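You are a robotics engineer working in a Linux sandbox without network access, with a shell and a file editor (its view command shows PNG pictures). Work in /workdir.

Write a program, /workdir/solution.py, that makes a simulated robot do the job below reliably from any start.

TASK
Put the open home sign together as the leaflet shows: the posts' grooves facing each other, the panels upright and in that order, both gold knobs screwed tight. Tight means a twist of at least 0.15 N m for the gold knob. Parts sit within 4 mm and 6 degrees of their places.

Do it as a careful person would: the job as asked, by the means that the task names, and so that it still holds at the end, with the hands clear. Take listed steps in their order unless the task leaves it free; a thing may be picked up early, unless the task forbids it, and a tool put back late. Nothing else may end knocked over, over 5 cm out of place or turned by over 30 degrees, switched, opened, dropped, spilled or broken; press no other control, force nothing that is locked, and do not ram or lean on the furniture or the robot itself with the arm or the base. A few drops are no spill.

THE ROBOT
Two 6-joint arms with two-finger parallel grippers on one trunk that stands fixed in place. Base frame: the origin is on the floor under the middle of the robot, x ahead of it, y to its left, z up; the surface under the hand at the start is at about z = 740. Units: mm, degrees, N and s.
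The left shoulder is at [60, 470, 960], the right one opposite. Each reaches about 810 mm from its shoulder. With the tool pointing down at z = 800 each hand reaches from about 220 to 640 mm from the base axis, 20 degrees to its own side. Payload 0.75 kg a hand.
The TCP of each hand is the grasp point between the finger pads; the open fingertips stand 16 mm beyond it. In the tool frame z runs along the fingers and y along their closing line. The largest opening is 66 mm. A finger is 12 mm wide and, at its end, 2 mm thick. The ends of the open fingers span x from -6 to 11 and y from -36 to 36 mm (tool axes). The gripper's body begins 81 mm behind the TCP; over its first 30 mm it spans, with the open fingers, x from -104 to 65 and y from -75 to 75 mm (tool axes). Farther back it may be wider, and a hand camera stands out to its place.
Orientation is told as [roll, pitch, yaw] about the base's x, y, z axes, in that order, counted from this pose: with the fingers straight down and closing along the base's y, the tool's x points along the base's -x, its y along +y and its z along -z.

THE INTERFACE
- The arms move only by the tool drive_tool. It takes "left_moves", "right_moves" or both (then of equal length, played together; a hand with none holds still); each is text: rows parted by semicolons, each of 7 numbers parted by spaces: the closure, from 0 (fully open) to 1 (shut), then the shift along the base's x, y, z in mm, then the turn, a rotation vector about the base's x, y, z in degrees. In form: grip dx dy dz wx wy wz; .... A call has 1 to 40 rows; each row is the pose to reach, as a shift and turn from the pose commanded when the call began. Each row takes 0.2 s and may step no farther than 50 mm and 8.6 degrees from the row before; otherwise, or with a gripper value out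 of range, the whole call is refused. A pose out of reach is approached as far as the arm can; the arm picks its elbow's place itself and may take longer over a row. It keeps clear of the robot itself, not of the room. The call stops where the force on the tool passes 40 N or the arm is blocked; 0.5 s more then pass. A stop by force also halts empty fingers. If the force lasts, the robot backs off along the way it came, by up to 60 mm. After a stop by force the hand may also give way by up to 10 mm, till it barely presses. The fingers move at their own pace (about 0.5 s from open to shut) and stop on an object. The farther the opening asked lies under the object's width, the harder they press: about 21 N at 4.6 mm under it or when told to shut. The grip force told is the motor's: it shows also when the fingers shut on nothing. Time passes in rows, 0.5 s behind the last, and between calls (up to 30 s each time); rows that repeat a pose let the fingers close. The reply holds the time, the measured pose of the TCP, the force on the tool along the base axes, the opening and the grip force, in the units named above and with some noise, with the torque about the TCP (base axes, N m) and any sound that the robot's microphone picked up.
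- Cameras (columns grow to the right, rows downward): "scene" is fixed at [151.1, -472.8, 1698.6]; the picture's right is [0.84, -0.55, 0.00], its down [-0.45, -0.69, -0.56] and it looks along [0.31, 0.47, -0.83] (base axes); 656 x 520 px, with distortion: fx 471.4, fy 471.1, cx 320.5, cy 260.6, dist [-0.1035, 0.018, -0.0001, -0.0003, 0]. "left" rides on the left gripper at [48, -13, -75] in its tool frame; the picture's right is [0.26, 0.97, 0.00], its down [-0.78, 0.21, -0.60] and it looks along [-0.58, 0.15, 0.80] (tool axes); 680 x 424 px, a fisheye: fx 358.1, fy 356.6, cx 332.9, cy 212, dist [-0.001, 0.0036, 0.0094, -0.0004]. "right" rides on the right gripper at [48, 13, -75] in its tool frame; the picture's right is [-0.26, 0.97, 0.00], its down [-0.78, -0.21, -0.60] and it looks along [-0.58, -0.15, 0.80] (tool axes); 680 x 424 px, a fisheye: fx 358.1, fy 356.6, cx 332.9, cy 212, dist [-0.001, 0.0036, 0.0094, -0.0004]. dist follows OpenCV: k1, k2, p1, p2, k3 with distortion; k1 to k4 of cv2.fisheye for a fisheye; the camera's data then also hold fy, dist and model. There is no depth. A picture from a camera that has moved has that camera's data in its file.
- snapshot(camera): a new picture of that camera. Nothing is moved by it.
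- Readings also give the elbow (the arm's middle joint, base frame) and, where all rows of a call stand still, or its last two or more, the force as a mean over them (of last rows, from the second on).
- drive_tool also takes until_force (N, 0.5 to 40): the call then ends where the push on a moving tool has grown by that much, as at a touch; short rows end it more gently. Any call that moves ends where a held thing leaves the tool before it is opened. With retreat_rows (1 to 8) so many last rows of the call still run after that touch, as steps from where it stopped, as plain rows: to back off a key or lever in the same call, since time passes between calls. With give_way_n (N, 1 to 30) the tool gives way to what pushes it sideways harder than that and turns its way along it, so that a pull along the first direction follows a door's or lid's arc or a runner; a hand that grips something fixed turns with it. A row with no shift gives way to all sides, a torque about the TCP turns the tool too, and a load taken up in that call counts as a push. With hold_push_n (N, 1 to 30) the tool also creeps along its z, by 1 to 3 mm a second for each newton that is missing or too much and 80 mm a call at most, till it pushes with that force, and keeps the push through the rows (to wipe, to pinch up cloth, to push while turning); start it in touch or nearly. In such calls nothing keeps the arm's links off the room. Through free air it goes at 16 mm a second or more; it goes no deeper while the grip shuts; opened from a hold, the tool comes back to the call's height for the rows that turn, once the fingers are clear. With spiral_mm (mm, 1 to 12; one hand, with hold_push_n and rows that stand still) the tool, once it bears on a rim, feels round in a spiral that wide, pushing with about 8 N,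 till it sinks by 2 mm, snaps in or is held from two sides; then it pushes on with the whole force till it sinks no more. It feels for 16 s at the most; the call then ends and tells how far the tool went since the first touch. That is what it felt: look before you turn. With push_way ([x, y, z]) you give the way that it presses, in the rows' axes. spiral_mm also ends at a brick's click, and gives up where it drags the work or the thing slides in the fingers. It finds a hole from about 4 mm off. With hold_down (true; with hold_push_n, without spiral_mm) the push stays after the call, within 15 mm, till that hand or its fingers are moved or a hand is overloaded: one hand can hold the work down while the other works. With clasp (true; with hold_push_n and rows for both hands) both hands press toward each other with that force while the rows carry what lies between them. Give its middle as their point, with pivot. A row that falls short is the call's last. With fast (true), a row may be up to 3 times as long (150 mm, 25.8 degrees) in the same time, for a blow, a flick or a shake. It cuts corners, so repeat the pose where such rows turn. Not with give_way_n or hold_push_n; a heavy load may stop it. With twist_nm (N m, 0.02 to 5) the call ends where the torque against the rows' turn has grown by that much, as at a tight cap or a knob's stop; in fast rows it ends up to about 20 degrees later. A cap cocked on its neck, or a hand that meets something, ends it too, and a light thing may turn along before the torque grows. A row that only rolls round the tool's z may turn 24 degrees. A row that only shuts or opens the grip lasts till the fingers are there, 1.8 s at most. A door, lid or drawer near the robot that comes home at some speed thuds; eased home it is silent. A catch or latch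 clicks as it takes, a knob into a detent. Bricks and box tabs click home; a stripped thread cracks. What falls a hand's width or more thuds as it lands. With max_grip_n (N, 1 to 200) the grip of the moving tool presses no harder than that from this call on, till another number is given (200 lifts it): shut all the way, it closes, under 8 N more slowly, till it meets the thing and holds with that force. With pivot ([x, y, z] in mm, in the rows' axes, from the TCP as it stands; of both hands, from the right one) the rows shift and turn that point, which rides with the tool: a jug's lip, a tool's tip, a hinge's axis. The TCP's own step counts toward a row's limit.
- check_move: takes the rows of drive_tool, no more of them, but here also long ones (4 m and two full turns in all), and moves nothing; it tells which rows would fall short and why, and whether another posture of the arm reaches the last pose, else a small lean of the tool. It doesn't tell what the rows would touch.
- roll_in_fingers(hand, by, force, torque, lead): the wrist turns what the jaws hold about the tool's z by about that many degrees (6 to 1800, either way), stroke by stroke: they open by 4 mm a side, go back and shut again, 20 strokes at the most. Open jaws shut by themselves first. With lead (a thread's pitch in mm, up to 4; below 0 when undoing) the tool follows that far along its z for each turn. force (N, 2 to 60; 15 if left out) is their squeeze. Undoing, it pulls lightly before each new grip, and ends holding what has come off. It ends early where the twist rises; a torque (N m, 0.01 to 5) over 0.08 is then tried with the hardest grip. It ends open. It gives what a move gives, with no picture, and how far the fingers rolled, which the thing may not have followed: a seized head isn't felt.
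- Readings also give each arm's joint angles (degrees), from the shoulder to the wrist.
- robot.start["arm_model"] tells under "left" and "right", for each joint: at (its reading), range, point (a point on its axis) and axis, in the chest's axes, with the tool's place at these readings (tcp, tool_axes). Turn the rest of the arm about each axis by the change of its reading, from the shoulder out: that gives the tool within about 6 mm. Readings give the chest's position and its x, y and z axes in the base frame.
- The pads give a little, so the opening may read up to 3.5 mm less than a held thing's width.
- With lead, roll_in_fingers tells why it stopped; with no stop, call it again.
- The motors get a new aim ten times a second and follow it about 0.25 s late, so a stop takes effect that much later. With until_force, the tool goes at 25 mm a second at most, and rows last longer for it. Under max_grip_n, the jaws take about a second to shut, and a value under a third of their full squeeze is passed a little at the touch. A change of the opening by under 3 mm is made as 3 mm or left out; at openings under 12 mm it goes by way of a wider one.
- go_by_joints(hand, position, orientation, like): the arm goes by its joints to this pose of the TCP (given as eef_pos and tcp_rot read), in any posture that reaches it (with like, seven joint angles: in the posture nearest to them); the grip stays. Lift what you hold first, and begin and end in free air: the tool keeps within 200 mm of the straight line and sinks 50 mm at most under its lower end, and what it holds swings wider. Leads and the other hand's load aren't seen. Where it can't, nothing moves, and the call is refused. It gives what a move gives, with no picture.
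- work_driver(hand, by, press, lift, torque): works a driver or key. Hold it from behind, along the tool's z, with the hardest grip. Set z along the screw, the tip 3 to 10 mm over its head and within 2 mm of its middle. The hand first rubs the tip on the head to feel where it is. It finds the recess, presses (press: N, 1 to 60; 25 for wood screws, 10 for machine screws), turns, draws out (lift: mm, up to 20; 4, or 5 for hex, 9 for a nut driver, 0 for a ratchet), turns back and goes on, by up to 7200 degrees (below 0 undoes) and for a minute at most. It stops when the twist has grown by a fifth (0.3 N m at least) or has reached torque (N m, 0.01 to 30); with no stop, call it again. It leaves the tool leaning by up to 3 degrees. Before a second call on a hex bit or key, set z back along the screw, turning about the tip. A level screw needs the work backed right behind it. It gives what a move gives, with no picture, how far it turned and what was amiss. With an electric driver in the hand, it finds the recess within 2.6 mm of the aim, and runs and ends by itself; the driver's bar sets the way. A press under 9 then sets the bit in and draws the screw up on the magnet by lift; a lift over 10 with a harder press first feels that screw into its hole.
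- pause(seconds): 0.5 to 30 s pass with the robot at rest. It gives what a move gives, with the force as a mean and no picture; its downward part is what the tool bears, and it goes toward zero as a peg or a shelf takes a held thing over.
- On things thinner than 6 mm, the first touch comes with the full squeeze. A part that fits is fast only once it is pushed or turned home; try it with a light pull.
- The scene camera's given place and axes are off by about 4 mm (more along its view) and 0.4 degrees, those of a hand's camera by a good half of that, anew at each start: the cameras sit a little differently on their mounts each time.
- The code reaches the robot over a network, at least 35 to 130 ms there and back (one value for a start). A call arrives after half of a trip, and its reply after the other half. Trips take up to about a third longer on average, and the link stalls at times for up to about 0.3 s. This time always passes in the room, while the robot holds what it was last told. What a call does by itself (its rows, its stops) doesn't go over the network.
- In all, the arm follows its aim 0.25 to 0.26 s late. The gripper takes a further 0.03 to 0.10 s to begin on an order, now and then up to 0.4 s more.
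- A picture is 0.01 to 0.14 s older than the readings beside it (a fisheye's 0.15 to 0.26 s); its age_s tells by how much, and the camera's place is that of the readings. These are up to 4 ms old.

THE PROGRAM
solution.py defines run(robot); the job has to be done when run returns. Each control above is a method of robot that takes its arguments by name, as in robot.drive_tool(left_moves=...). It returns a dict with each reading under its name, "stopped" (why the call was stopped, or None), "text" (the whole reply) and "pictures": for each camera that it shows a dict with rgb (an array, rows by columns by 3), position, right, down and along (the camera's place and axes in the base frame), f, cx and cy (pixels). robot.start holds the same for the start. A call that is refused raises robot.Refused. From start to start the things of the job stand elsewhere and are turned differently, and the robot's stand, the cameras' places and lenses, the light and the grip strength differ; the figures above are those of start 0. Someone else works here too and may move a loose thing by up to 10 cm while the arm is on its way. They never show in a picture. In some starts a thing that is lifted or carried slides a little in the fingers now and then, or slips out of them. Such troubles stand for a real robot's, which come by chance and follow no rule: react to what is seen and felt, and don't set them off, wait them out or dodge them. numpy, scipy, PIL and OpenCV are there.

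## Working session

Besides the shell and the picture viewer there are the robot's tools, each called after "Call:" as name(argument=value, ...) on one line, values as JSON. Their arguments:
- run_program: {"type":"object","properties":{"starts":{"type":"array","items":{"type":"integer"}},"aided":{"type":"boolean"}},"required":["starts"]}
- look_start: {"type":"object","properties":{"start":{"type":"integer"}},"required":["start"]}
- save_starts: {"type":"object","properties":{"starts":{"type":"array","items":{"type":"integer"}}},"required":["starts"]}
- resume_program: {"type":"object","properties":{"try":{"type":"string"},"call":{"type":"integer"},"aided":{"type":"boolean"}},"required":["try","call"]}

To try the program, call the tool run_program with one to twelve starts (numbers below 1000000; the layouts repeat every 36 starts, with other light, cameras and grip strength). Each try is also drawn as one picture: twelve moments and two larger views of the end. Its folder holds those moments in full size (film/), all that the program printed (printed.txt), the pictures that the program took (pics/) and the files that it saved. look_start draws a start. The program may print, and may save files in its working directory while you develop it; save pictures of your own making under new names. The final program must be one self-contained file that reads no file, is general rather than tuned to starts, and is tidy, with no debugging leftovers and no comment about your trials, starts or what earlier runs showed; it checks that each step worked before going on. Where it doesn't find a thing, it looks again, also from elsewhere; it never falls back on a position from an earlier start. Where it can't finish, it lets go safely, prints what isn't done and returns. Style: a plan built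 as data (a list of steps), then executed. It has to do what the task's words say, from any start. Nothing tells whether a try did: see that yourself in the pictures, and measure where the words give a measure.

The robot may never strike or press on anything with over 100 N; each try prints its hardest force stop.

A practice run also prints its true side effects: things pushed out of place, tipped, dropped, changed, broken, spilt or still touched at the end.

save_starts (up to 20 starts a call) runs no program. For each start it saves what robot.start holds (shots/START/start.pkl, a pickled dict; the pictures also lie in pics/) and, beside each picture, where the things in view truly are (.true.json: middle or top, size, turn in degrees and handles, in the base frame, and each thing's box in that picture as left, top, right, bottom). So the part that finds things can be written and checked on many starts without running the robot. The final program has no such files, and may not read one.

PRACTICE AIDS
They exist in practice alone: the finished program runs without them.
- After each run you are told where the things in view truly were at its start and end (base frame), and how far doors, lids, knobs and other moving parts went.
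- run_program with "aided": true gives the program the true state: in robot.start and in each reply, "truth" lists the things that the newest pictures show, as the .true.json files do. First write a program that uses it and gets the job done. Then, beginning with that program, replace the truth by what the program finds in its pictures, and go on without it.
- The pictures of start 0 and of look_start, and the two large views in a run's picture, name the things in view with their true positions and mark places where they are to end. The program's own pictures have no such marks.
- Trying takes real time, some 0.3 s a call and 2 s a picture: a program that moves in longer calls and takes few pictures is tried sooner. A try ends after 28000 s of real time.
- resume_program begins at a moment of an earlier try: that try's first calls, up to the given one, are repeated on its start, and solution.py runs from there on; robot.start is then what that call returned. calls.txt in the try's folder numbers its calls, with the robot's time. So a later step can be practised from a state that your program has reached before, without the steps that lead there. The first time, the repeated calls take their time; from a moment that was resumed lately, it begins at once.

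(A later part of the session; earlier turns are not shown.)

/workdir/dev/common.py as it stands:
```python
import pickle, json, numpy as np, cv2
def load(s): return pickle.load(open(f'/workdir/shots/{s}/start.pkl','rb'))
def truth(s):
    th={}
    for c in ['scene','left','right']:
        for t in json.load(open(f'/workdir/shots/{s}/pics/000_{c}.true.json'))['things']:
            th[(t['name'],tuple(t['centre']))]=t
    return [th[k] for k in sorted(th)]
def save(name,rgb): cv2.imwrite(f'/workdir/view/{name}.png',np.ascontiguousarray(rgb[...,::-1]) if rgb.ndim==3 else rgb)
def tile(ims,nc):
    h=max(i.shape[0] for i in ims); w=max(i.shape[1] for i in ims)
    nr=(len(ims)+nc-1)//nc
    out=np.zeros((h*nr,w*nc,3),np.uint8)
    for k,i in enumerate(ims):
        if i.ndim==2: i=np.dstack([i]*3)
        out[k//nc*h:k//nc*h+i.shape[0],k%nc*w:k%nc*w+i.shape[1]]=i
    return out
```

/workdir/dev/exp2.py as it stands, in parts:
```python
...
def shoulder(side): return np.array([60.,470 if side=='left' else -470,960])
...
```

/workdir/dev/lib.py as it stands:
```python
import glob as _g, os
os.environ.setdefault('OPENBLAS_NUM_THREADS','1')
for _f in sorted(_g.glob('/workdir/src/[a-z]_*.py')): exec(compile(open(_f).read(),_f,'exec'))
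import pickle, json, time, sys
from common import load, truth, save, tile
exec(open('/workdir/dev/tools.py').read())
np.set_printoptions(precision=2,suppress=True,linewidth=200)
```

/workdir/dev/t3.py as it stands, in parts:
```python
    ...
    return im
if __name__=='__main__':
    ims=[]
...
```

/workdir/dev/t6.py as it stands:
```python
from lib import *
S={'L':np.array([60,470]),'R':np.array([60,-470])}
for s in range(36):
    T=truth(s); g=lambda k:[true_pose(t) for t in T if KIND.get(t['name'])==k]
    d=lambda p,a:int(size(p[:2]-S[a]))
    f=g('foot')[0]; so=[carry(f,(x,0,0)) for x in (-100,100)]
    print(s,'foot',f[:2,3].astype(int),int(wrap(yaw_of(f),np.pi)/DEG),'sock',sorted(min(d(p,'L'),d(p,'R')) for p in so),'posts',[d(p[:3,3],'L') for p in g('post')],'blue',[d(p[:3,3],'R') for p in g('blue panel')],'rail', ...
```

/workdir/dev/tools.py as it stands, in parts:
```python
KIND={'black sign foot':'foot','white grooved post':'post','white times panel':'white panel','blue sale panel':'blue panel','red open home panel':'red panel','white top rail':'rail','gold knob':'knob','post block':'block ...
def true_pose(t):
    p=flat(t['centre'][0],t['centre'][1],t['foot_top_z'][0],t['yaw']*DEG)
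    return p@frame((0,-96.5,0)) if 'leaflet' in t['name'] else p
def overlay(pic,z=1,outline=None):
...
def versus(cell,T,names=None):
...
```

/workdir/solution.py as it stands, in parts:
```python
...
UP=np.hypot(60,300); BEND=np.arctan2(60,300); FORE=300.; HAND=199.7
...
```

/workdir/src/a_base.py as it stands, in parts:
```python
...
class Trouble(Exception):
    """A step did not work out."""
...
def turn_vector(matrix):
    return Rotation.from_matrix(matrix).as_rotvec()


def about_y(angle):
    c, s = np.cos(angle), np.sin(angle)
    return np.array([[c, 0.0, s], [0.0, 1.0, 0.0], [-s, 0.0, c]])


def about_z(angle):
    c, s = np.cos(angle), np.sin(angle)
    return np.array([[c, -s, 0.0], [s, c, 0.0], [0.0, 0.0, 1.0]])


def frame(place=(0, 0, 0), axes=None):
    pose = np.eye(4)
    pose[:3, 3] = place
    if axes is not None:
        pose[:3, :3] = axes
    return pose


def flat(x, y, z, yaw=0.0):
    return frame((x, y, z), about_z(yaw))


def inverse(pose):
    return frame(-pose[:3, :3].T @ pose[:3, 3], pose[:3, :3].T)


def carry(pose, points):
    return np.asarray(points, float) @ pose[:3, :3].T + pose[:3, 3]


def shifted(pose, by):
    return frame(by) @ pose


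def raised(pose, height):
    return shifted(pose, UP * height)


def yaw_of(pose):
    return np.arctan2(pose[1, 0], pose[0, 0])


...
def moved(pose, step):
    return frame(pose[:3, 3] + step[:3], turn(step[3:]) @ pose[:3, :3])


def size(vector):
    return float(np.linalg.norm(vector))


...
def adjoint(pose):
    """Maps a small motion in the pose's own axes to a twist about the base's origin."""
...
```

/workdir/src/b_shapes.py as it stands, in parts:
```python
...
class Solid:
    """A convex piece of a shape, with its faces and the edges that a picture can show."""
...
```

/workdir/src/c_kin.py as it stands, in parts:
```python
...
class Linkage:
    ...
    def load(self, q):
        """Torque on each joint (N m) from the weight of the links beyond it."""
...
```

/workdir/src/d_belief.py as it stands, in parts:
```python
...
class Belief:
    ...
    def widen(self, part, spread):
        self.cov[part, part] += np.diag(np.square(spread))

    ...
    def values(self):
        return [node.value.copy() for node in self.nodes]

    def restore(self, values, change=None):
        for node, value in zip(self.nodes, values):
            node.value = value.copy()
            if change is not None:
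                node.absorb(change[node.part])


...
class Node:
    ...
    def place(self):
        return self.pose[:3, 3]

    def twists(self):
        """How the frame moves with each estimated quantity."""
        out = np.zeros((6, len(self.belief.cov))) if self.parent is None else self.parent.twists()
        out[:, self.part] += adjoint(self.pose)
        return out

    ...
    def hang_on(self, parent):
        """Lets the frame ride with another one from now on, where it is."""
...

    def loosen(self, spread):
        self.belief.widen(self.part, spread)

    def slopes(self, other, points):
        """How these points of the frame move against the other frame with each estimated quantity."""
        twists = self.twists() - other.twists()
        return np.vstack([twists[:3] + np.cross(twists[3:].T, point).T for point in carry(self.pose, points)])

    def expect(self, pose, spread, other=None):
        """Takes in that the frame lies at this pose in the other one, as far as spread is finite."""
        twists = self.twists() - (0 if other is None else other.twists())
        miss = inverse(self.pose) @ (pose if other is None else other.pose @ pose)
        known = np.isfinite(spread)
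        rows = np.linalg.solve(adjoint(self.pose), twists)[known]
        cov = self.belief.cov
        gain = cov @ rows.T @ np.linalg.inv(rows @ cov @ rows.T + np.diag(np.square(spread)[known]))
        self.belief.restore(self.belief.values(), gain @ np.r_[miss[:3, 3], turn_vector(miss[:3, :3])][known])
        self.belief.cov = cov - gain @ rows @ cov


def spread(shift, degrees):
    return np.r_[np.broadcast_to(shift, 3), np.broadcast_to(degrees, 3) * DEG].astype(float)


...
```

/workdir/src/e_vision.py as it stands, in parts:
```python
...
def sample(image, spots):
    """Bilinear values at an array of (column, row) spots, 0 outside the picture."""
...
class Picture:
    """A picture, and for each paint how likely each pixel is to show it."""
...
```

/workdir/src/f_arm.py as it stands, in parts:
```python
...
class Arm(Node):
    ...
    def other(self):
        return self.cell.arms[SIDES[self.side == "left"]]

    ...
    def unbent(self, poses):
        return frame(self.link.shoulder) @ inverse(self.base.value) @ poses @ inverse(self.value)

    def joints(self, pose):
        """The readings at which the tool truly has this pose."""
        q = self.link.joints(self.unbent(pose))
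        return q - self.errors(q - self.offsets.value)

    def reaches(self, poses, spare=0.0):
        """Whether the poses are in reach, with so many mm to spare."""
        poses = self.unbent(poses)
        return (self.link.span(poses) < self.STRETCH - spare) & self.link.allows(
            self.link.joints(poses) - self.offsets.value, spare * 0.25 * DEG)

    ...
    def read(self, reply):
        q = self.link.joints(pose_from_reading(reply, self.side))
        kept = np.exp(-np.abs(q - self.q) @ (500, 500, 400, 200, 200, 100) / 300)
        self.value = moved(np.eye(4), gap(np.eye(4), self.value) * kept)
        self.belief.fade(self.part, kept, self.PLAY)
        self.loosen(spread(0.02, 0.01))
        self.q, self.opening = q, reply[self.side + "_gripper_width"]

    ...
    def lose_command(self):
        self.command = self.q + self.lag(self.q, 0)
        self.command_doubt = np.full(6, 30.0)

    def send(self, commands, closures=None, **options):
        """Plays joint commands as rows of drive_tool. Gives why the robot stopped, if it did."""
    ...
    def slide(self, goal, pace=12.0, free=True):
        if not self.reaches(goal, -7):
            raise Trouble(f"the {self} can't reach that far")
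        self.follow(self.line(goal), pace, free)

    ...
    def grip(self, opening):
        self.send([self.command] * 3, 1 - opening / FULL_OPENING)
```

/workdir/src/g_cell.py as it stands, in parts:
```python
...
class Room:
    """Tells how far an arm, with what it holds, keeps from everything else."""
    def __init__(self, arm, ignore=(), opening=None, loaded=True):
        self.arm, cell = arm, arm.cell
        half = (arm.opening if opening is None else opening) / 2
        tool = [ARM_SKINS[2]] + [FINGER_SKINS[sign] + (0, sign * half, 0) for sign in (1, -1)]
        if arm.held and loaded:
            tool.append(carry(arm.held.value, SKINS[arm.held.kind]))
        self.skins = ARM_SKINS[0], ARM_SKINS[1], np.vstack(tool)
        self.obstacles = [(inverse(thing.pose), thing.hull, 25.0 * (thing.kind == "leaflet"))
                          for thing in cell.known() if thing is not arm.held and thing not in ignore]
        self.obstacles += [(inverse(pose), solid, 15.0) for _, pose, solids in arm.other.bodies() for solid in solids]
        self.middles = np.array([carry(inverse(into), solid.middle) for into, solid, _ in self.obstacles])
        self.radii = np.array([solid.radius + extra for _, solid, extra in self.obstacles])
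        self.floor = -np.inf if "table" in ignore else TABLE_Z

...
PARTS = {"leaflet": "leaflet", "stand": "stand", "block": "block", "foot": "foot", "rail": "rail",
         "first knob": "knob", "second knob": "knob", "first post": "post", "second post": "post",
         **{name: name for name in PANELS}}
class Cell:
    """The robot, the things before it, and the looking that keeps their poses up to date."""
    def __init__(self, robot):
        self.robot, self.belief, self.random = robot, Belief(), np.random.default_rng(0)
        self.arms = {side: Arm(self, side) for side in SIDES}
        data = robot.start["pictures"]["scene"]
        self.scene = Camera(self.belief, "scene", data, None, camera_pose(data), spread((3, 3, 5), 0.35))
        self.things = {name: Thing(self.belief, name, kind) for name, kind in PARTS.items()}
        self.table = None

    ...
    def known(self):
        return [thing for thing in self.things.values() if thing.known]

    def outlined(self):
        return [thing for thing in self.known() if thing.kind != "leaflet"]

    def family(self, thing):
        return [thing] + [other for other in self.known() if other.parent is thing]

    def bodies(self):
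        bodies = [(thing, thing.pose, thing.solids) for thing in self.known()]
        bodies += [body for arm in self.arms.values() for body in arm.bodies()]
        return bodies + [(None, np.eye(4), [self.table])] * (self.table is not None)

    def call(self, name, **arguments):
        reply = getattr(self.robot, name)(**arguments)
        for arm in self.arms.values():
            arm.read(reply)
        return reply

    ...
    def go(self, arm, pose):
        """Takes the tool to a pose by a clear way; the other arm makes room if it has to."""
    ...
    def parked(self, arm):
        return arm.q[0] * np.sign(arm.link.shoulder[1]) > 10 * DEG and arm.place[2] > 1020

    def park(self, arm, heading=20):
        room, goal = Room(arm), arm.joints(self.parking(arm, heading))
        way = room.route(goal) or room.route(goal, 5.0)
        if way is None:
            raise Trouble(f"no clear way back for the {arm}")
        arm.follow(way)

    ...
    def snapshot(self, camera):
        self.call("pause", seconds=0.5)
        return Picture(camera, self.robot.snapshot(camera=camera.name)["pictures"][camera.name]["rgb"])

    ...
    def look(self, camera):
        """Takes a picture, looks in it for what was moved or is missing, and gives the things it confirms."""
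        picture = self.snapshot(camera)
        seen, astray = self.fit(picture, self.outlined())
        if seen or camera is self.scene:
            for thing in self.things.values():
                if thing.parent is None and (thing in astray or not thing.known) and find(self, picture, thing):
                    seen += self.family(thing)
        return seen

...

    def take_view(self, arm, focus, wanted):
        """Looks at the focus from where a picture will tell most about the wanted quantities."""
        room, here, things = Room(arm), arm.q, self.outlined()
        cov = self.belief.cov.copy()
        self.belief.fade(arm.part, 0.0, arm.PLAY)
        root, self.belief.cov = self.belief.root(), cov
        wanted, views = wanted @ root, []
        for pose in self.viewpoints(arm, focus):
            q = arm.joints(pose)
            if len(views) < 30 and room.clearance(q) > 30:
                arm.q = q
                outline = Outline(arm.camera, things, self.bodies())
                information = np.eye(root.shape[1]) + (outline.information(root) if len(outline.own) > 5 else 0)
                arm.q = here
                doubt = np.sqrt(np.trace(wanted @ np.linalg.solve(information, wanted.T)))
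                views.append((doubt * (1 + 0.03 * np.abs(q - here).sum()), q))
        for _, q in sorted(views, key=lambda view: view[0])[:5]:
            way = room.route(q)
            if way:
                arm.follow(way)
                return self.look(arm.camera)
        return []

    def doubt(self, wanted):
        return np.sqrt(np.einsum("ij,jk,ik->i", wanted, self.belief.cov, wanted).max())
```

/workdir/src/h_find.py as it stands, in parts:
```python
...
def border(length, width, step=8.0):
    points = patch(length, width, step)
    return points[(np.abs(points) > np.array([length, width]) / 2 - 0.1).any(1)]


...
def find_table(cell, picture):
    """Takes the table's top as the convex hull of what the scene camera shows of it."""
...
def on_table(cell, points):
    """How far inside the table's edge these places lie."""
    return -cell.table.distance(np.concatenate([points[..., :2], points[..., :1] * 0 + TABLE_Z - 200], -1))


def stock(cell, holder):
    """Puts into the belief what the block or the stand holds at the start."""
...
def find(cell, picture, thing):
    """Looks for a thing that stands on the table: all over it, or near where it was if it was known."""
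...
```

```bash
cd /workdir; sed -i 's/spread((3, 3, 5), 0.35)/spread((3.5, 3.5, 5), 0.42)/' src/g_cell.py; cat > src/i_plan.py <<'E'
# ---------------------------------------------------------------- choosing grasps

Move = namedtuple("Move", "cost arm grasp goal")
Handling = namedtuple("Handling", "width opening lift hover")

# Width between the fingers, their opening on the way in, the lift that frees the part, its hover over the seat.
HANDLING = {
    "post": Handling(POST_WIDTH, 46.0, 36.0, 30.0),
    "rail": Handling(RAIL_SIZE[1], 52.0, 25.0, 25.0),
    "knob": Handling(2 * KNOB_RADIUS, 50.0, 25.0, 16.0),
    "white panel": Handling(PANEL_THICKNESS, 30.0, 26.0, 164.0),
    "blue panel": Handling(PANEL_THICKNESS, 30.0, 26.0, 132.0),
    "red panel": Handling(PANEL_THICKNESS, 30.0, 26.0, 64.0),
}
POST_TOP = SOCKET_FLOOR + POST_HEIGHT
SEAT_HEIGHTS = {"post": SOCKET_FLOOR, "white panel": 24.0, "blue panel": 56.0, "red panel": 124.0,
                "rail": POST_TOP, "knob": POST_TOP + RAIL_SIZE[2]}
RELAY_COST = {"post": 4.0, "knob": 2.0, "rail": 4.0}


def seat(kind, end=0, quarters=0):
    """A part's pose in the foot's frame; end is -1 or 1 for the posts and knobs, whose x then points inward."""
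    return flat(end * SOCKET_X, 0, SEAT_HEIGHTS[kind], (quarters + 2 * (end > 0)) * np.pi / 2)


def hand_skin(opening):
    return np.vstack([ARM_SKINS[2]] + [FINGER_SKINS[sign] + (0, sign * opening / 2, 0) for sign in (1, -1)])


def shortfall(kind, grasp):
    """How far above its seat a panel has to be let go so that the hand stays off the posts."""
    points = carry(seat(kind) @ grasp, hand_skin(HANDLING[kind].opening))
    near = points[(np.abs(np.abs(points[:, 0]) - SOCKET_X) < POST_WIDTH / 2 + 9) & (np.abs(points[:, 1]) < 19)]
    return max(0.0, SOCKET_FLOOR + STUD_TOP + 7 - near[:, 2].min()) if len(near) else 0.0


def grasp_choices(kind):
    """Tool poses in a part's frame, and what each costs."""
    tilts, offsets, yaws, pad = (-30, -20, -10, 0, 10, 20, 30, 40), (0,), (0, 180), PAD
    if kind == "post":
        height, yaws = 122.0, (0, 90, 180, 270)
    elif kind == "knob":
        height, yaws, tilts, pad = 9.5, range(0, 360, 20), (0, 15, 30, 42, 52), PAD * (0.3, 0, 1)
    elif kind == "rail":
        height, offsets = 9.0, (-45, -22, 0, 22, 45)
    else:
        height, offsets = PANELS[kind][1] - 9.0, (-40, -25, -12, 0, 12, 25, 40)
    poses, costs = [], []
    for tilt, offset, yaw in itertools.product(tilts, offsets, yaws):
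        poses.append(frame((offset, 0, height), about_z(yaw * DEG) @ about_y(-tilt * DEG) @ TOOL_DOWN) @ frame(-pad))
        cost = 0.4 * (tilt / 20) ** 2 + 0.6 * (offset / 40) ** 2 + 0.4 * (kind == "post" and yaw % 180 != 0)
        costs.append(cost + (0.04 * shortfall(kind, poses[-1]) if kind in PANELS else 0))
    return np.array(poses), np.array(costs)


GRASPS = {kind: grasp_choices(kind) for kind in HANDLING}


def strain(arm, tools, rise, spare):
    """Cost of working at these tool poses and at rise mm above them; infinite out of reach."""
    cost = 0
    for poses in (tools, raised(tools, rise)):
        span = arm.link.span(arm.unbent(poses))
        near = span < arm.STRETCH - spare
        near[near] = arm.reaches(poses[near], spare)
        cost = np.maximum(cost, np.where(near, np.square(np.maximum(span - 555, 0) / 40), np.inf))
    return cost


def holds(cell, kind, poses, rise, spare=0.0):
    """Cost of holding a part at these poses: the two last axes are for the arm and the grasp."""
    tools = poses[..., None, :, :] @ GRASPS[kind][0]
    return np.stack([strain(arm, tools, rise, spare) for arm in cell.arms.values()], -2) + GRASPS[kind][1] / 2


def takes(cell, thing, spare=0.0):
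    """Cost of taking the thing from where it is, for each arm and grasp; the hand must have room."""
    pose, handling = thing.pose, HANDLING[thing.kind]
    cost = holds(cell, thing.kind, pose, handling.lift, spare)
    for arm, costs in zip(cell.arms.values(), cost):
        room = Room(arm, (thing, thing.parent, arm.other, "table"), handling.opening, loaded=False)
        for k in np.flatnonzero(np.isfinite(costs)):
            tool = pose @ GRASPS[thing.kind][0][k]
            clearance = room.clearance(arm.joints(tool), 20)
            low = carry(tool, ARM_SKINS[2])[:, 2].min() - TABLE_Z
            costs[k] += np.inf if min(clearance, low) < 4 else (20 - clearance) / 10
    return cost


def puts(cell, kind, poses, spare=0.0):
    """Cost of fitting a part at these seats; a knob needs the tool upright."""
    cost = holds(cell, kind, poses, HANDLING[kind].hover, spare)
    return np.where(GRASPS[kind][0][:, 2, 2] < -0.999, cost, np.inf) if kind == "knob" else cost


def least(cost):
    return cost.min((-2, -1))


def moves(cell, thing, goals, rests=()):
    """First moves that bring the thing to one of the goals, at once or by way of a rest; best first."""
    kind, take, goals = thing.kind, takes(cell, thing), np.array(goals)
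    put = puts(cell, kind, goals)
    cost = take + put
    if len(rests):
        rest = holds(cell, kind, np.array(rests), HANDLING[kind].lift, 5.0)
        onward = least(rest + put.min(0)) + RELAY_COST[kind]
        goals, cost = np.vstack([goals, rests]), np.vstack([cost, take + rest + onward[:, None, None]])
    arms = list(cell.arms.values())
    order = np.argsort(cost, axis=None)[:np.isfinite(cost).sum()][:60]
    return [Move(cost[g, a, k], arms[a], GRASPS[kind][0][k], goals[g])
            for g, a, k in zip(*np.unravel_index(order, cost.shape))]


# ---------------------------------------------------------------- where to build, and how to get the foot there

def floor_space(cell, ignore):
    """For each cell of the grid, the distance to the nearest thing on the table."""
    taken = np.zeros(GRID_POINTS.shape[:2], np.uint8)
    for thing in cell.known():
        if thing not in ignore and not isinstance(thing.parent, Arm):
            corners = (carry(thing.pose, thing.hull.points)[:, :2] - GRID_ORIGIN) / GRID
            cv2.fillConvexPoly(taken, cv2.convexHull(np.round(corners[:, ::-1]).astype(np.int32)), 1)
    return (ndimage.distance_transform_edt(taken == 0) * GRID).astype(np.float32)


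def at_places(field, places):
    return sample(field, (places[..., ::-1] - GRID_ORIGIN[::-1]) / GRID)


def poses_of(states):
    """Poses on the table from rows of x, y and yaw."""
    poses = np.tile(np.eye(4), states.shape[:-1] + (1, 1))
    poses[..., :2, 3], poses[..., 2, 3] = states[..., :2], TABLE_Z
    poses[..., 0, 0] = poses[..., 1, 1] = np.cos(states[..., 2])
    poses[..., 1, 0], poses[..., 0, 1] = np.sin(states[..., 2]), -np.sin(states[..., 2])
    return poses


def spread_out(states, points):
    """Where the points of a flat shape lie for each state."""
    places = states[..., None, 0] + 1j * states[..., None, 1] + np.exp(1j * states[..., None, 2]) * (points @ (1, 1j))
    return np.stack([places.real, places.imag], -1)


Tow = namedtuple("Tow", "arm end states")


class Siting:
    """Finds a place for the foot from which the arms can do everything, and the tows that lead there.

    The foot is towed by shut fingertips in a socket. It follows like a trailer.
    """

    CELL = np.array([16.0, 16.0, 7.5 * DEG])
    CORNER = np.array([240.0, -320.0, 0.0])
    SHAPE = (22, 41, 24)
    RIM = border(*FOOT_SIZE[:2], 24.0)
    TRAILER, STEP = 250.0, 12.0

    def __init__(self, cell):
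        self.cell, self.foot = cell, cell["foot"]
        self.knobs = [thing for thing in cell.known() if thing.kind == "knob"]
        self.space = floor_space(cell, self.knobs + [self.foot])
        self.edge = on_table(cell, GRID_POINTS).astype(np.float32)
        self.take = {thing: takes(cell, thing, 3.0) for thing in cell.known() if thing.kind in HANDLING}
        states = self.CORNER + np.moveaxis(np.indices(self.SHAPE), 0, -1) * self.CELL
        cost = self.work(states.reshape(-1, 3), 6.0).reshape(self.SHAPE)
        worst = ndimage.maximum_filter(cost, 3, mode=("nearest", "nearest", "wrap"))
        self.costs = (cost + np.minimum(worst, cost + 5)) / 2

    def state(self):
        return np.r_[self.foot.place[:2], yaw_of(self.foot.pose)]

    def work(self, states, spare):
        """What it costs to build the sign with the foot in these states."""
        cell, rim = self.cell, spread_out(states, self.RIM)
        fit = (at_places(self.space, rim).min(1) > 2 * spare) & (at_places(self.edge, rim).min(1) > spare - 4)
        ends = spread_out(states, np.array([(-SOCKET_X, 0), (SOCKET_X, 0)]))
        reach = [np.linalg.norm(ends - arm.link.shoulder[:2], axis=2) for arm in cell.arms.values()]
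        fit &= np.minimum(*reach).max(1) < 580
        feet = poses_of(states[fit])
        cost = self.post_work(feet, spare)
        for end in (-1, 1):
            cost = cost + least(puts(cell, "knob", feet @ seat("knob", end), spare))
        cost = cost + np.minimum(*[least(self.take[cell["rail"]] + puts(cell, "rail", feet @ seat("rail", 0, quarters), spare))
                                   for quarters in (0, 2)])
        cost = cost + np.minimum(*[sum(least(self.take[cell[name]] + puts(cell, name, feet @ seat(name, 0, quarters), spare))
                                       for name in PANELS) for quarters in (0, 2)])
        costs = np.full(len(states), np.inf)
        costs[fit] = cost
        return costs

    def post_work(self, feet, spare):
        posts = [take for thing, take in self.take.items() if thing.kind == "post"]
        put = {end: [puts(self.cell, "post", feet @ seat("post", end, quarters), spare) for quarters in range(4)]
               for end in (-1, 1)}

        def cost(take, end, free_ends):
            relays = [least(take + rest) + least(rest + put[end][0]) for other in free_ends for rest in put[other]]
            return np.minimum(least(take + put[end][0]), np.min(relays, 0) + RELAY_COST["post"])

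        return np.min([cost(first, end, (-1, 1)) + cost(second, -end, (-end,))
                       for first, second in (posts, posts[::-1]) for end in (-1, 1)], 0)

    def index(self, states):
        cells = np.round((states - self.CORNER) / self.CELL).astype(int)
        return np.ravel_multi_index(np.moveaxis(cells, -1, 0), self.SHAPE, mode=("clip", "clip", "wrap"))

    def crossed(self, states):
        """For each knob, whether the foot would come too near it."""
        to = np.array([knob.place[:2] @ (1, 1j) for knob in self.knobs]) - (states[..., :2] @ (1, 1j))[..., None]
        to = to * np.exp(-1j * states[..., 2:])
        return np.hypot(np.maximum(np.abs(to.real) - FOOT_SIZE[0] / 2, 0), np.maximum(np.abs(to.imag) - FOOT_SIZE[1] / 2, 0)) < 30

    def rays(self, states, steps=22):
        """The states along straight tows from each state, by either socket, in every direction."""
        ends, ways = np.array([-1, 1])[:, None], np.exp(2j * np.pi * np.arange(24) / 24)
        axis = (np.exp(1j * states[:, 2])[:, None, None] * ends) * np.ones(24)
        pin = (states[:, :2] @ (1, 1j))[:, None, None] + axis * SOCKET_X
        out, pins, steady = [], [], (axis * ways.conj()).real > -0.6
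        for _ in range(steps):
            wheel, pin = pin - axis * self.TRAILER, pin + ways * self.STEP
            axis = (pin - wheel) / np.abs(pin - wheel)
            middle = pin - axis * SOCKET_X
            out.append(np.stack([middle.real, middle.imag, np.angle(axis * ends)], -1))
            pins.append(np.stack([pin.real, pin.imag], -1))
        return np.stack(out, 3), np.stack(pins, 3), steady

    def tows(self, holding=None):
        """Best first: the cost of towing and building, and the tows. holding is the (arm, end) now in a socket."""
        arms, start = list(self.cell.arms.values()), self.state()
        posts = np.array([thing.place[:2] for thing in self.take if thing.kind == "post"])
        rim = spread_out(start, self.RIM)
        room, edge = min(14.0, at_places(self.space, rim).min() - 1), min(-20.0, at_places(self.edge, rim).min() - 1)
        good = self.costs < self.costs.min() + 3
        farness = ndimage.distance_transform_edt(~np.tile(good, 3), (16, 16, 25))[..., self.SHAPE[2]:2 * self.SHAPE[2]]
        beam, results = [(0.0, start, np.zeros(len(self.knobs), bool), holding, [])], []
        for _ in range(4):
            paid, states, cleared, hands, paths = zip(*beam)
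            rays, pins, steady = self.rays(np.array(states))
            rim = spread_out(rays, self.RIM)
            space = at_places(self.space, rim).min(-1)
            free = steady[..., None] & (space > room) & (at_places(self.edge, rim).min(-1) > edge)
            free &= np.linalg.norm(pins[..., None, :] - posts, axis=-1).min(-1) > 80
            crossed = np.logical_or.accumulate(self.crossed(rays), 3) | np.array(cleared)[:, None, None, None]
            cost = np.array(paid)[:, None, None, None] + np.cumsum(0.06 + 0.01 * np.maximum(28 - space, 0), 3)
            cost = cost + RELAY_COST["knob"] * (crossed.sum(-1) - np.sum(cleared, 1)[:, None, None, None])
            by_arm = []
            for arm in arms:
                distance = np.linalg.norm(pins - arm.link.shoulder[:2], axis=-1)
                change = np.array([[0.4 if hand == (arm, end) else 1.5 for end in (-1, 1)] for hand in hands])
                far = np.maximum.accumulate(np.where(free & (distance < 625), np.maximum(distance - 580, 0) / 40, np.inf), 3)
                by_arm.append(cost + far + change[..., None, None])
            cost, which, cells = np.min(by_arm, 0), np.argmin(by_arm, 0), self.index(rays)

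            def entry(k):
                b, e, _, n = k = np.unravel_index(k, cost.shape)
                tow = Tow(arms[which[k]], 2 * e - 1, np.vstack([states[b], rays[k[:3]][:n + 1]]))
                return cost[k], rays[k], crossed[k], tow[:2], paths[b] + [tow]

            total = (cost + self.costs.flat[cells]).ravel()
            results += [(total[k], entry(k)[4]) for k in np.argsort(total)[:12] if np.isfinite(total[k])]
            order = np.argsort((cost + 0.02 * farness.flat[cells]).ravel())[:np.isfinite(cost).sum()]
            coarse = np.round(rays.reshape(-1, 3)[order] / (self.CELL * 1.7)) @ (1e6, 1e3, 1)
            beam = [entry(k) for k in order[np.sort(np.unique(coarse, return_index=True)[1])[:150]]]
            if not beam:
                break
        return sorted(results, key=lambda result: result[0])


E
python - <<'E'
p='/workdir/src/g_cell.py'; s=open(p).read()
s=s.replace('''        self.obstacles += [(inverse(pose), solid, 15.0) for _, pose, solids in arm.other.bodies() for solid in solids]
''','''        if arm.other not in ignore:
            self.obstacles += [(inverse(pose), solid, 15.0) for _, pose, solids in arm.other.bodies() for solid in solids]
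''')
open(p,'w').write(s)
E
cd dev; cat > t9.py <<'E'
from lib import *
class Fake:
    def __init__(s,st): s.start=st
def truecell(s):
    st=load(s); cell=Cell(Fake(st))
    pic=Picture(cell.scene,st['pictures']['scene']['rgb']); find_table(cell,pic)
    kn=['first knob','second knob']
    for t in truth(s):
        k=KIND[t['name']]
        if k in ('post',*PANELS): continue
        th=cell[kn.pop() if k=='knob' else k]; th.put(None,true_pose(t),spread(5,1)); th.known=True; stock(cell,th)
    find(cell,pic,cell['leaflet'])
    return cell
def draw(cell,tows=(),label=''):
    k=2.4; im=np.full((int(640/k),int(1100/k),3),255,np.uint8)
    to=lambda P:np.array([[(600-p[1])/k,(820-p[0])/k] for p in P]).astype(np.int32)
    cv2.fillConvexPoly(im,cv2.convexHull(to(cell.table.points)),(170,220,220))
    for a in cell.arms.values(): cv2.circle(im,tuple(map(int,to([a.link.shoulder])[0])),int(565/k),(200,200,0),1)
    for th in cell.known(): cv2.fillConvexPoly(im,cv2.convexHull(to(carry(th.pose,th.hull.points))),{'foot':(120,120,120),'knob':(200,150,0),'block':(200,150,100),'stand':(200,150,100),'blue panel':(0,0,255),'red panel':(255,0,0)}.get(th.kind,(250,250,250)))
    for n,t in enumerate(tows):
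        cv2.polylines(im,[to(spread_out(t.states[-1],np.array([(135,50),(135,-50),(-135,-50),(-135,50)])))],True,(0,0,0) if n==len(tows)-1 else (150,150,150),1)
        cv2.polylines(im,[to(spread_out(t.states,np.array([(100.*t.end,0)]))[:,0])],False,(255,0,255) if t.arm.side=='left' else (0,130,0),2)
    cv2.putText(im,label,(2,14),0,.5,(255,0,0),1); return im
if __name__=='__main__':
  ims=[]
  for s in map(int,sys.argv[1:]):
    cell=truecell(s); t0=time.time(); S=Siting(cell); t1=time.time(); R=S.tows(); here=S.work(S.state()[None],1.0)[0]
    print(s,'%.0f+%.0fs'%(t1-t0,time.time()-t1),'here %.1f best %.1f feasible %d'%(here,S.costs.min(),np.isfinite(S.costs).sum()),'plan %.1f'%R[0][0] if R else None,[(t.arm.side[0],int(t.end),len(t.states)*12-12) for t in R[0][1]] if R else '',flush=True)
    ims.append(draw(cell,R[0][1] if R else (),'%d %.1f'%(s,R[0][0] if R else -1)))
    pickle.dump(ims[-1],open(f'/tmp/plan{s}.pkl','wb'))
E
(python t9.py $(seq 0 17) > /tmp/o1 2>&1 &  python t9.py $(seq 18 35) > /tmp/o2 2>&1; wait); cat /tmp/o1 /tmp/o2
```

```text
0 1+1s here inf best 4.0 feasible 146 plan 15.7 [('l', 1, 96), ('r', -1, 60), ('r', -1, 48)]
1 2+1s here inf best 3.2 feasible 462 plan 11.0 [('l', 1, 108), ('r', -1, 120)]
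2 3+1s here inf best inf feasible 0 None 
3 1+1s here inf best 5.6 feasible 138 plan 16.4 [('r', -1, 120), ('r', -1, 192), ('r', 1, 132), ('l', 1, 108)]
4 1+1s here inf best 5.8 feasible 206 plan 9.5 [('r', 1, 60), ('l', -1, 72)]
5 1+1s here inf best 4.8 feasible 221 plan 13.0 [('l', -1, 108), ('r', 1, 132), ('r', 1, 36)]
6 2+1s here inf best 3.2 feasible 537 plan 7.2 [('r', -1, 144)]
7 3+1s here inf best 3.1 feasible 372 plan 6.0 [('l', -1, 24), ('l', -1, 96)]
8 3+1s here inf best 2.4 feasible 661 plan 12.2 [('l', 1, 96), ('l', -1, 228)]
9 2+1s here inf best 2.1 feasible 474 plan 9.5 [('l', -1, 84), ('r', 1, 168)]
10 2+1s here inf best 3.2 feasible 629 plan 12.8 [('l', -1, 192), ('l', 1, 204), ('l', -1, 36)]
11 1+1s here inf best 2.4 feasible 305 plan 8.2 [('r', 1, 96), ('l', -1, 84), ('l', -1, 120)]
12 3+1s here inf best 3.7 feasible 204 plan 7.5 [('r', 1, 72)]
13 4+1s here 6.8 best 2.5 feasible 1036 plan 8.0 [('l', -1, 72)]
14 2+1s here inf best 2.8 feasible 449 plan 12.9 [('r', 1, 228), ('r', 1, 12), ('r', -1, 180)]
15 4+1s here 3.1 best 1.6 feasible 918 plan 4.2 [('r', 1, 48)]
16 5+1s here inf best 1.7 feasible 1041 plan 5.9 [('r', -1, 24), ('r', -1, 108)]
17 1+1s here inf best 4.9 feasible 192 plan 12.6 [('r', 1, 180), ('r', -1, 84), ('l', -1, 96)]
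18 3+1s here inf best 4.3 feasible 430 plan 14.5 [('l', 1, 132)]
19 0+0s here inf best inf feasible 0 None 
Traceback (most recent call last):
  File "/workdir/dev/t9.py", line 27, in <module>
    cell=truecell(s); t0=time.time(); S=Siting(cell); t1=time.time(); R=S.tows(); here=S.work(S.state()[None],1.0)[0]
                                        ~~~~~~^^^^^^
  File "/workdir/src/i_plan.py", line 168, in __init__
    cost = self.work(states.reshape(-1, 3), 6.0).reshape(self.SHAPE)
           ~~~~~~~~~^^^^^^^^^^^^^^^^^^^^^^^^^^^^
  File "/workdir/src/i_plan.py", line 188, in work
    cost = cost + np.minimum(*[sum(least(self.take[cell[name]] + puts(cell, name, feet @ seat(name, 0, quarters), spare))
                               ~~~^^^^^^^^^^^^^^^^^^^^^^^^^^^^^^^^^^^^^^^^^^^^^^^^^^^^^^^^^^^^^^^^^^^^^^^^^^^^^^^^^^^^^^^
  File "/workdir/src/i_plan.py", line 188, in <genexpr>
    cost = cost + np.minimum(*[sum(least(self.take[cell[name]] + puts(cell, name, feet @ seat(name, 0, quarters), spare))
                                         ~~~~~~~~~^^^^^^^^^^^^
KeyError: white panel
```

```bash
cd /workdir; python - <<'E'
p='/workdir/src/d_belief.py'; s=open(p).read()
a=s.index("    def expect(self"); b=s.index("def spread(")
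s=s[:a]+'''    def expect(self, other, own, spread):
        """Takes in that the frame own, which rides with this one, lies in the other as far as spread is finite."""
        miss, known, cov = inverse(self.pose @ own) @ other.pose, np.isfinite(spread), self.belief.cov
        rows = np.linalg.solve(adjoint(self.pose @ own), self.twists() - other.twists())[known]
        gain = cov @ rows.T @ np.linalg.inv(rows @ cov @ rows.T + np.diag(np.square(spread[known])))
        self.belief.restore(self.belief.values(), gain @ np.r_[miss[:3, 3], turn_vector(miss[:3, :3])][known])
        self.belief.cov = cov - gain @ rows @ cov


'''+s[b:]
s=s.replace('''    def loosen(self, spread):
        self.belief.widen(self.part, spread)
''','''    def loosen(self, spread, own=np.eye(4)):
        """Allows for a motion of unknown size, along the axes of a frame that rides with this one."""
        motion = adjoint(own) * spread
        self.belief.cov[self.part, self.part] += motion @ motion.T
''')
open(p,'w').write(s)
p='/workdir/src/g_cell.py'; s=open(p).read()
s=s.replace('''        picture = self.snapshot(camera)
        seen, astray''','''        picture = self.snapshot(camera)
        if camera is self.scene:
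            find_table(self, picture)
        seen, astray''')
s=s.replace("    def take_view(self, arm, focus, wanted):","    def take_view(self, arm, focus, wanted, margin=30.0):").replace("room.clearance(q) > 30:","room.clearance(q, margin + 1) > margin:")
open(p,'w').write(s)
E
cat > src/j_skills.py <<'E'
# ---------------------------------------------------------------- getting to know the table

def calibrate(cell, arm, views):
    """Looks at the table from several sides, which tells the errors of the arm and of its camera."""
    unknowns = np.eye(len(cell.belief.cov))
    wanted = np.vstack([unknowns[arm.offsets.part] * 200, unknowns[arm.camera.part][:3]])
    near = [thing for thing in cell.outlined() if thing.parent is None and thing.kind != "knob"]
    near.sort(key=lambda thing: size(thing.place - arm.link.shoulder))
    good = 0
    for attempt in range(views * 2):
        focus = near[attempt % min(3, len(near))].place
        good += bool(cell.take_view(arm, focus, wanted, 40.0 if good else 70.0))
        if good == views:
            return
    raise Trouble(f"the camera of the {arm} doesn't find the table's things")


def survey(cell):
    for heading in (20, 70, -5):
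        for arm in cell.arms.values():
            cell.park(arm, heading)
        cell.look(cell.scene)
        if len(cell.known()) == len(cell.things):
            break
    for arm in cell.arms.values():
        calibrate(cell, arm, 5)
        cell.park(arm)


# ---------------------------------------------------------------- taking and putting down

def corners(thing):
    """The ends of the part's underside."""
    return np.array([(x, 0, 0) for x in thing.hull.points[[0, -1], 0]])


def unsettle(thing):
    """Allows for a thing on the table, and what carries it, having moved a little."""
    (thing.parent or thing).loosen(spread((3, 3, 0), (0, 0, 0 if thing.kind == "knob" else 1.5)))
    if thing.parent:
        thing.loosen(spread((1.5 if thing.kind in PANELS else 0.3, 0.3, 0.2), 0.5))


def backed(tool, by):
    return tool @ frame((0, 0, -by))


def come_close(cell, arm, thing, grasp):
    """Brings the open hand before the thing and makes sure of its pose. False if it has been moved."""
    before = thing.pose
    cell.go(arm, backed(before @ grasp, 50))
    unsettle(thing)
    seen = cell.look(arm.camera)
    pad = carry(grasp, [PAD, PAD + (30, 0, 0)])
    for _ in range(3):
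        wanted = thing.slopes(arm, pad)
        if thing in seen and cell.doubt(wanted) < 0.9:
            break
        seen = cell.take_view(arm, carry(thing.pose, pad[0]), wanted)
    if thing not in seen:
        raise Trouble(f"the {thing} is not to be seen")
    return size(gap(before, thing.pose) * (1, 1, 1, 100, 100, 100)) < 15


def take(cell, arm, thing, grasp):
    handling = HANDLING[thing.kind]
    if size(gap(arm.pose, backed(thing.pose @ grasp, 50))) > 20:
        cell.go(arm, backed(thing.pose @ grasp, 50))
    arm.grip(handling.opening)
    arm.slide(backed(thing.pose @ grasp, 30))
    arm.slide(backed(thing.pose @ grasp, 3), 8.0)
    arm.aim(thing.pose @ grasp, tolerance=0.7)
    arm.grip(0)
    note("gripped", thing, arm.opening, arm.miss(thing.pose @ grasp, [PAD]))
    if abs(arm.opening - handling.width + 1.5) > 3.5:
        arm.grip(handling.opening)
        arm.slide(backed(arm.pose, 50))
        raise Trouble(f"the fingers didn't close on the {thing}")
    holder, arm.held = thing.parent, thing
    thing.hang_on(arm)
    thing.loosen(spread((0.5, 1.5, 0.5), (1.5, 1.0, 2.0)), grasp)
    thing.expect(arm, grasp, spread((np.inf, 0.3, np.inf), (0.6, np.inf, 0.6)))
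    arm.slide(raised(arm.pose, handling.lift), 6.0)
    if holder:
        holder.loosen(spread((1.5, 1.5, 0), (0, 0, 0.7)))


def let_go(cell, arm, parent):
    thing, handling = arm.held, HANDLING[arm.held.kind]
    arm.send([arm.q + arm.lag(arm.q, 0)] * 2)
    arm.grip(handling.opening)
    arm.held = None
    thing.hang_on(parent)


def withdraw(arm, by):
    """Draws the hand back along its fingers, and in towards the shoulder as far as its reach demands."""
    arm.slide(backed(arm.pose, by), 10.0)


def tool_for(thing, pose):
    """The tool's pose that puts the held thing at this one."""
    return pose @ inverse(thing.value)


def size_up(cell, arm, target, points, enough):
    """Has the other hand look till it is sure how the held part lies to its target."""
    thing, focus = arm.held, carry(arm.held.pose, points.mean(0))
    thing.loosen(spread(1.0, 0.7), inverse(thing.value))
    for attempt in range(5):
        wanted = np.vstack([thing.slopes(other, [point])[:2] for other, point in zip(target, points)])
        if attempt >= 2 and cell.doubt(wanted) < enough:
            return
        seen = cell.take_view(arm.other, focus, wanted)
        note("view", thing, thing in seen, cell.doubt(wanted))


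def lower(arm, goal, press):
    """Lowers the held part straight to its goal and presses; gives how far it stays above it."""
    arm.slide(tool_for(arm.held, raised(goal, -press)), 4.0, free=False)
    return (carry(arm.held.pose, corners(arm.held)) - carry(goal, corners(arm.held)))[:, 2].max()


def fit_post(cell, arm, place):
    post, foot, points = arm.held, cell["foot"], np.zeros((1, 3))
    cell.go(arm, tool_for(post, raised(foot.pose @ place, 30)))
    unsettle(foot)
    size_up(cell, arm, [foot], points, 0.3)
    arm.aim(tool_for(post, raised(foot.pose @ place, 23)), carry(post.value, points), 0.6)
    note("aimed", gap(foot.pose @ place, post.pose) / spread(1, 1))
    left = lower(arm, foot.pose @ place, 8)
    note("lowered", left, gap(foot.pose @ place, post.pose) / spread(1, 1))
    cell.look(arm.other.camera)
    let_go(cell, arm, foot)
    withdraw(arm, 55)
    post.loosen(spread(1.0, 1.0))
    cell.look(arm.other.camera)
    cell.look(arm.camera)
    note("placed", gap(place, post.value) / spread(1, 1))


def standing_posts(cell):
    return sorted((thing for thing in cell.family(cell["foot"]) if thing.kind == "post"), key=lambda post: post.value[0, 3])


def between_posts(cell, place):
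    """A seat of the foot, shifted and turned to suit the tops of the posts."""
    foot = cell["foot"]
    first, second = (carry(post.value, UP * POST_HEIGHT) for post in standing_posts(cell))
    middle, along = (first + second) / 2, second - first
    return foot.pose @ flat(middle[0], middle[1], 0, np.arctan2(along[1], along[0])) @ place


def fit_across(cell, arm, place, grasp):
    part, foot, posts = arm.held, cell["foot"], standing_posts(cell)
    hover = HANDLING[part.kind].hover
    points = np.array([(-SOCKET_X, 0, 0), (SOCKET_X, 0, 0)]) * place[0, 0]
    cell.go(arm, tool_for(part, raised(between_posts(cell, place), hover)))
    unsettle(foot)
    for post in posts:
        post.loosen(spread(0.1, 0.4))
    size_up(cell, arm, posts, points, 0.35)
    entry = hover - (4 if part.kind == "rail" else 19)
    arm.aim(tool_for(part, raised(between_posts(cell, place), hover - 2)), carry(part.value, points), 0.8)
    arm.aim(tool_for(part, raised(between_posts(cell, place), entry)), carry(part.value, points), 0.6)
    note("aimed", gap(between_posts(cell, place), part.pose) / spread(1, 1))
    cell.look(arm.other.camera)
    drop = shortfall(part.kind, grasp) if part.kind in PANELS else 0
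    left = lower(arm, raised(between_posts(cell, place), drop), 0 if drop else 6)
    note("lowered", drop, left, gap(between_posts(cell, place), part.pose) / spread(1, 1))
    cell.look(arm.other.camera)
    let_go(cell, arm, foot)
    arm.slide(raised(arm.pose, 25 if part.kind == "rail" else POST_TOP + TABLE_Z + 40 - arm.place[2]))
    part.put(foot, place, spread(1.5, 0.7))
    cell.look(arm.other.camera)
    cell.look(arm.camera)
    note("placed", gap(place, part.value) / spread(1, 1))


def on_stud(cell, place):
    post = standing_posts(cell)[int(place[0, 3] > 0)]
    top = carry(post.value, UP * POST_HEIGHT)
    return post, cell["foot"].pose @ shifted(place, (top - place[:3, 3]) * (1, 1, 0))


def fit_knob(cell, arm, place):
    knob, foot, points = arm.held, cell["foot"], np.zeros((1, 3))
    cell.go(arm, tool_for(knob, raised(on_stud(cell, place)[1], 16)))
    unsettle(foot)
    size_up(cell, arm, [on_stud(cell, place)[0]], points, 0.35)
    arm.aim(tool_for(knob, raised(on_stud(cell, place)[1], 9)), carry(knob.value, points), 0.5)
    note("aimed", gap(on_stud(cell, place)[1], knob.pose) / spread(1, 1))
    cell.look(arm.other.camera)
    left = lower(arm, on_stud(cell, place)[1], 3)
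    note("lowered", left, gap(on_stud(cell, place)[1], knob.pose) / spread(1, 1))
    cell.look(arm.other.camera)
    for _ in range(3):
        reply = cell.call("roll_in_fingers", hand=arm.side, by=900, force=20, torque=0.25, lead=1.0)
        note("rolled", reply["stopped"], [l for l in reply["text"].split("\n") if not l.startswith(("left_", "right_", "chest"))], arm.place, arm.q / DEG, arm.opening)
        if reply["stopped"]:
            break
    arm.lose_command()
    arm.held = None
    arm.grip(50)
    knob.put(foot, place, spread(2.0, 0.7))
    withdraw(arm, 30)
    cell.look(arm.other.camera)
    note("placed", gap(place, knob.value) / spread(1, 1))


def fetch(cell, thing, goals, rests=()):
    for _ in range(4):
        move = moves(cell, thing, goals, rests)[0]
        note("move", thing, move.cost, move.arm, "tilt", np.arccos(-move.grasp[2, 2]) / DEG, move.grasp[:3, 3])
        if not cell.parked(move.arm.other):
            cell.park(move.arm.other)
        move.arm.grip(FULL_OPENING)
        if come_close(cell, move.arm, thing, move.grasp):
            take(cell, move.arm, thing, move.grasp)
            return move
    raise Trouble(f"the {thing} doesn't stay put")


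def post_step(cell, name, end):
    foot = cell["foot"]
    move = fetch(cell, cell[name], [foot.pose @ seat("post", end)])
    fit_post(cell, move.arm, seat("post", end))


def across_step(cell, name):
    foot = cell["foot"]
    quarters = (0, 2) if name in ("rail", "white panel") else (2 * (cell["white panel"].value[0, 0] < 0),)
    start = foot.pose
    move = fetch(cell, cell[name], [start @ seat(name, 0, k) for k in quarters])
    fit_across(cell, move.arm, inverse(start) @ move.goal, move.grasp)


def knob_step(cell, name, end):
    foot = cell["foot"]
    move = fetch(cell, cell[name], [foot.pose @ seat("knob", end)])
    fit_knob(cell, move.arm, seat("knob", end))


E
cat > src/z_main.py <<'E'
def note(*a):
    pass


def steps(cell):
    return [(survey,), (post_step, "first post", -1), (post_step, "second post", 1),
            (across_step, "white panel"), (across_step, "blue panel"), (across_step, "red panel"), (across_step, "rail"),
            (knob_step, "first knob", -1), (knob_step, "second knob", 1)]
E
cat > dev/harness.py <<'E'
import pickle, traceback, base64, zlib, time
np.set_printoptions(precision=1,suppress=True,linewidth=200)
class Rec:
    def __init__(s,r,start): s.r=r; s.start=start; s.log=[]; s.Refused=r.Refused; s.truth=r.start.get('truth'); s.t=0
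    def __getattr__(s,n):
        def f(**kw):
            o=getattr(s.r,n)(**kw); s.truth=o.get('truth') or s.truth; s.t=o.get('time_s',s.t)
            s.log.append((n,kw,{k:({c:{a:b for a,b in p.items() if a!='rgb'} for c,p in v.items()} if k=='pictures' else v) for k,v in o.items()})); return o
        return f
def note(*a): print('[%d]'%(len(REC.log)+BASE),*[('%.2f'%x if isinstance(x,float) else x) for x in a],flush=True)
def freeze(cell):
    r=cell.robot; cell.robot=None; memo={}
    for c in [cell.scene]+[a.camera for a in cell.arms.values()]: c.lens={k:v for k,v in c.lens.items() if k!='rgb'}
    ids={id(n):k for k,n in enumerate(cell.belief.nodes)}
    ref=lambda v:('node',ids[id(v)]) if id(v) in ids else v
    st=dict(cov=cell.belief.cov,table=cell.table.points if cell.table else None,
        nodes=[{k:ref(v) for k,v in vars(n).items() if k not in('belief','cell','solids','hull','link')} for n in cell.belief.nodes],
        extra={k:v for k,v in vars(cell).items() if isinstance(v,(int,float,str,bool))},
        start={k:({c:{a:(b if a!='rgb' else b.shape) for a,b in p.items()} for c,p in v.items()} if k=='pictures' else v) for k,v in r.start.items()})
    cell.robot=r; return pickle.dumps(st)
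def thaw(data,robot):
    st=pickle.loads(data)
    for p in st['start']['pictures'].values(): p['rgb']=np.zeros(p['rgb'],np.uint8)
    rec=Rec(robot,st['start']); cell=Cell(rec); cell.belief.cov=st['cov']; vars(cell).update(st['extra'])
    if st['table'] is not None: cell.table=Solid(st['table'],TABLE,False)
    for n,d in zip(cell.belief.nodes,st['nodes']):
        for k,v in d.items(): setattr(n,k,cell.belief.nodes[v[1]] if isinstance(v,tuple) and v[:1]==('node',) else v)
    return cell
_fit=Cell.fit; FITS=[]
def fit(self,picture,things):
    r=_fit(self,picture,things)
    if len(things)>4 or not r[0]:
        n=len(REC.log)+BASE; FITS.append((n,picture.camera.name,str(r)))
        if r[1]: note('astray',picture.camera.name,r[1],'seen',len(r[0]))
        cv2.imwrite('o%03d_%s.jpg'%(n,picture.camera.name),overlay(picture,2)[...,::-1],[1,88])
    return r
Cell.fit=fit
def run(robot):
    global REC,BASE
    BASE=0; first=0
    if RESUME: BASE,first,data=RESUME; cell=thaw(zlib.decompress(base64.b64decode(data)),robot)
    else: cell=Cell(Rec(robot,robot.start))
    REC=cell.robot; states={}
    try:
        for k,(step,*args) in list(enumerate(steps(cell)))[first:LAST]:
            states[k]=(len(REC.log)+BASE,freeze(cell)); t0=time.process_time()
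            note('STEP',k,step.__name__,*args); step(cell,*args)
            if REC.truth and k==0: note(versus(cell,REC.truth))
            note('cpu %.0f t %.0f'%(time.process_time()-t0,REC.t))
        states[k+1]=(len(REC.log)+BASE,freeze(cell))
    except Exception: print(traceback.format_exc()[-900:])
    pickle.dump((BASE,states,REC.log,FITS),open('log.pkl','wb'))
E
cat > dev/build.py <<'E'
import sys,glob,pickle,zlib,base64,argparse
p=argparse.ArgumentParser(); p.add_argument('--resume',nargs=2); p.add_argument('--last',type=int); p.add_argument('--extra'); p.add_argument('--final',action='store_true'); a=p.parse_args()
s=''.join(open(f).read().rstrip('\n')+'\n\n\n' for f in sorted(glob.glob('/workdir/src/[a-z]_*.py'))).rstrip('\n')+'\n'
if not a.final:
    r=None
    if a.resume:
        st=pickle.load(open(f'/workdir/runs/{a.resume[0]}/log.pkl','rb'))[1]; k=int(a.resume[1])
        r=(st[k][0],k,base64.b64encode(zlib.compress(st[k][1])).decode()); print('resume at call',r[0])
    s+=open('/workdir/dev/tools.py').read()+open('/workdir/dev/harness.py').read()+f'RESUME={r!r}\nLAST={a.last}\n'
    if a.extra: s+=open(a.extra).read()
open('/workdir/solution.py','w').write(s)
E
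python dev/build.py --last 1; cd dev; python t6.py | grep -E '^(15|13|7) '
```

```text
7 foot [407 -79] 68 sock [430, 595] posts [434, 470] blue [401] rail [348] knobs [(591, 793), (743, 660)]
13 foot [403 -69] -74 sock [479, 543] posts [527, 583] blue [389] rail [373] knobs [(415, 694), (802, 608)]
15 foot [364 -29] -63 sock [484, 495] posts [365, 417] blue [393] rail [375] knobs [(515, 759), (590, 703)]
```

Call:
run_program(starts=[15], aided=true)

```text
start 15: the program ran to its end; ended at 49 s after 20 calls; force stops 0; side effects: none; picture: runs/012_start15/film.png
truly, at the start (base frame, mm): black sign foot middle [364.0, -29.0, 752.0], turned -63.0 degrees; white grooved post middle [346.0, 242.0, 833.0], turned -75.0 degrees; white grooved post middle [423.0, 263.0, 833.0], turned -75.0 degrees; white times panel middle [316.0, -322.0, 764.0], turned -102.0 degrees; blue sale panel middle [434.0, -347.0, 782.0], turned -102.0 degrees; red open home panel middle [375.0, -334.0, 766.0], turned -102.0 degrees; white top rail middle [433.0, 428.0, 746.0], turned -14.0 degrees; gold knob middle [476.0, 166.0, 754.0], turned 12.0 degrees; gold knob middle [501.0, 78.0, 754.0], turned -98.0 degrees; post block middle [384.0, 252.0, 754.0], turned -75.0 degrees; panel stand middle [375.0, -334.0, 749.0], turned -102.0 degrees; sign leaflet middle [759.0, 97.0, 873.0], turned -106.0 degrees
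truly, at the end (base frame, mm): black sign foot middle [364.0, -29.0, 752.0], turned -63.0 degrees; white grooved post middle [346.0, 242.0, 833.0], turned -75.0 degrees; white grooved post middle [423.0, 263.0, 833.0], turned -75.0 degrees; white times panel middle [316.0, -322.0, 764.0], turned -102.0 degrees; blue sale panel middle [434.0, -347.0, 782.0], turned -102.0 degrees; red open home panel middle [375.0, -334.0, 766.0], turned -102.0 degrees; white top rail middle [433.0, 428.0, 746.0], turned -14.0 degrees; gold knob middle [476.0, 166.0, 754.0], turned 12.0 degrees; gold knob middle [501.0, 78.0, 754.0], turned -98.0 degrees; post block middle [384.0, 252.0, 754.0], turned -75.0 degrees; panel stand middle [375.0, -334.0, 749.0], turned -102.0 degrees
[0] STEP 0 survey
^^^^
  File "solution.py", line 1583, in survey
    cell.park(arm)
    ~~~~~~~~~^^^^^
  File "solution.py", line 1065, in park
    arm.follow(way)
    ~~~~~~~~~~^^^^^
  File "solution.py", line 890, in follow
    stop = self.send(commands + [commands[-1]] * 2 + [goal + self.lag(goal, 0)] * free)
  File "solution.py", line 864, in send
    reply = self.cell.call("drive_tool", **{self.side + "_moves": ";".join(rows)}, **options)
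  File "solution.py", line 1033, in call
    reply = getattr(self.robot, name)(**arguments)
  File "solution.py", line 1839, in f
    o=getattr(s.r,n)(**kw); s.truth=o.get('truth') or s.truth; s.t=o.get('time_s',s.t)
           ~~~~~~~~~~~~^^
Refused: row 1 steps farther than a row can; nothing moved
```

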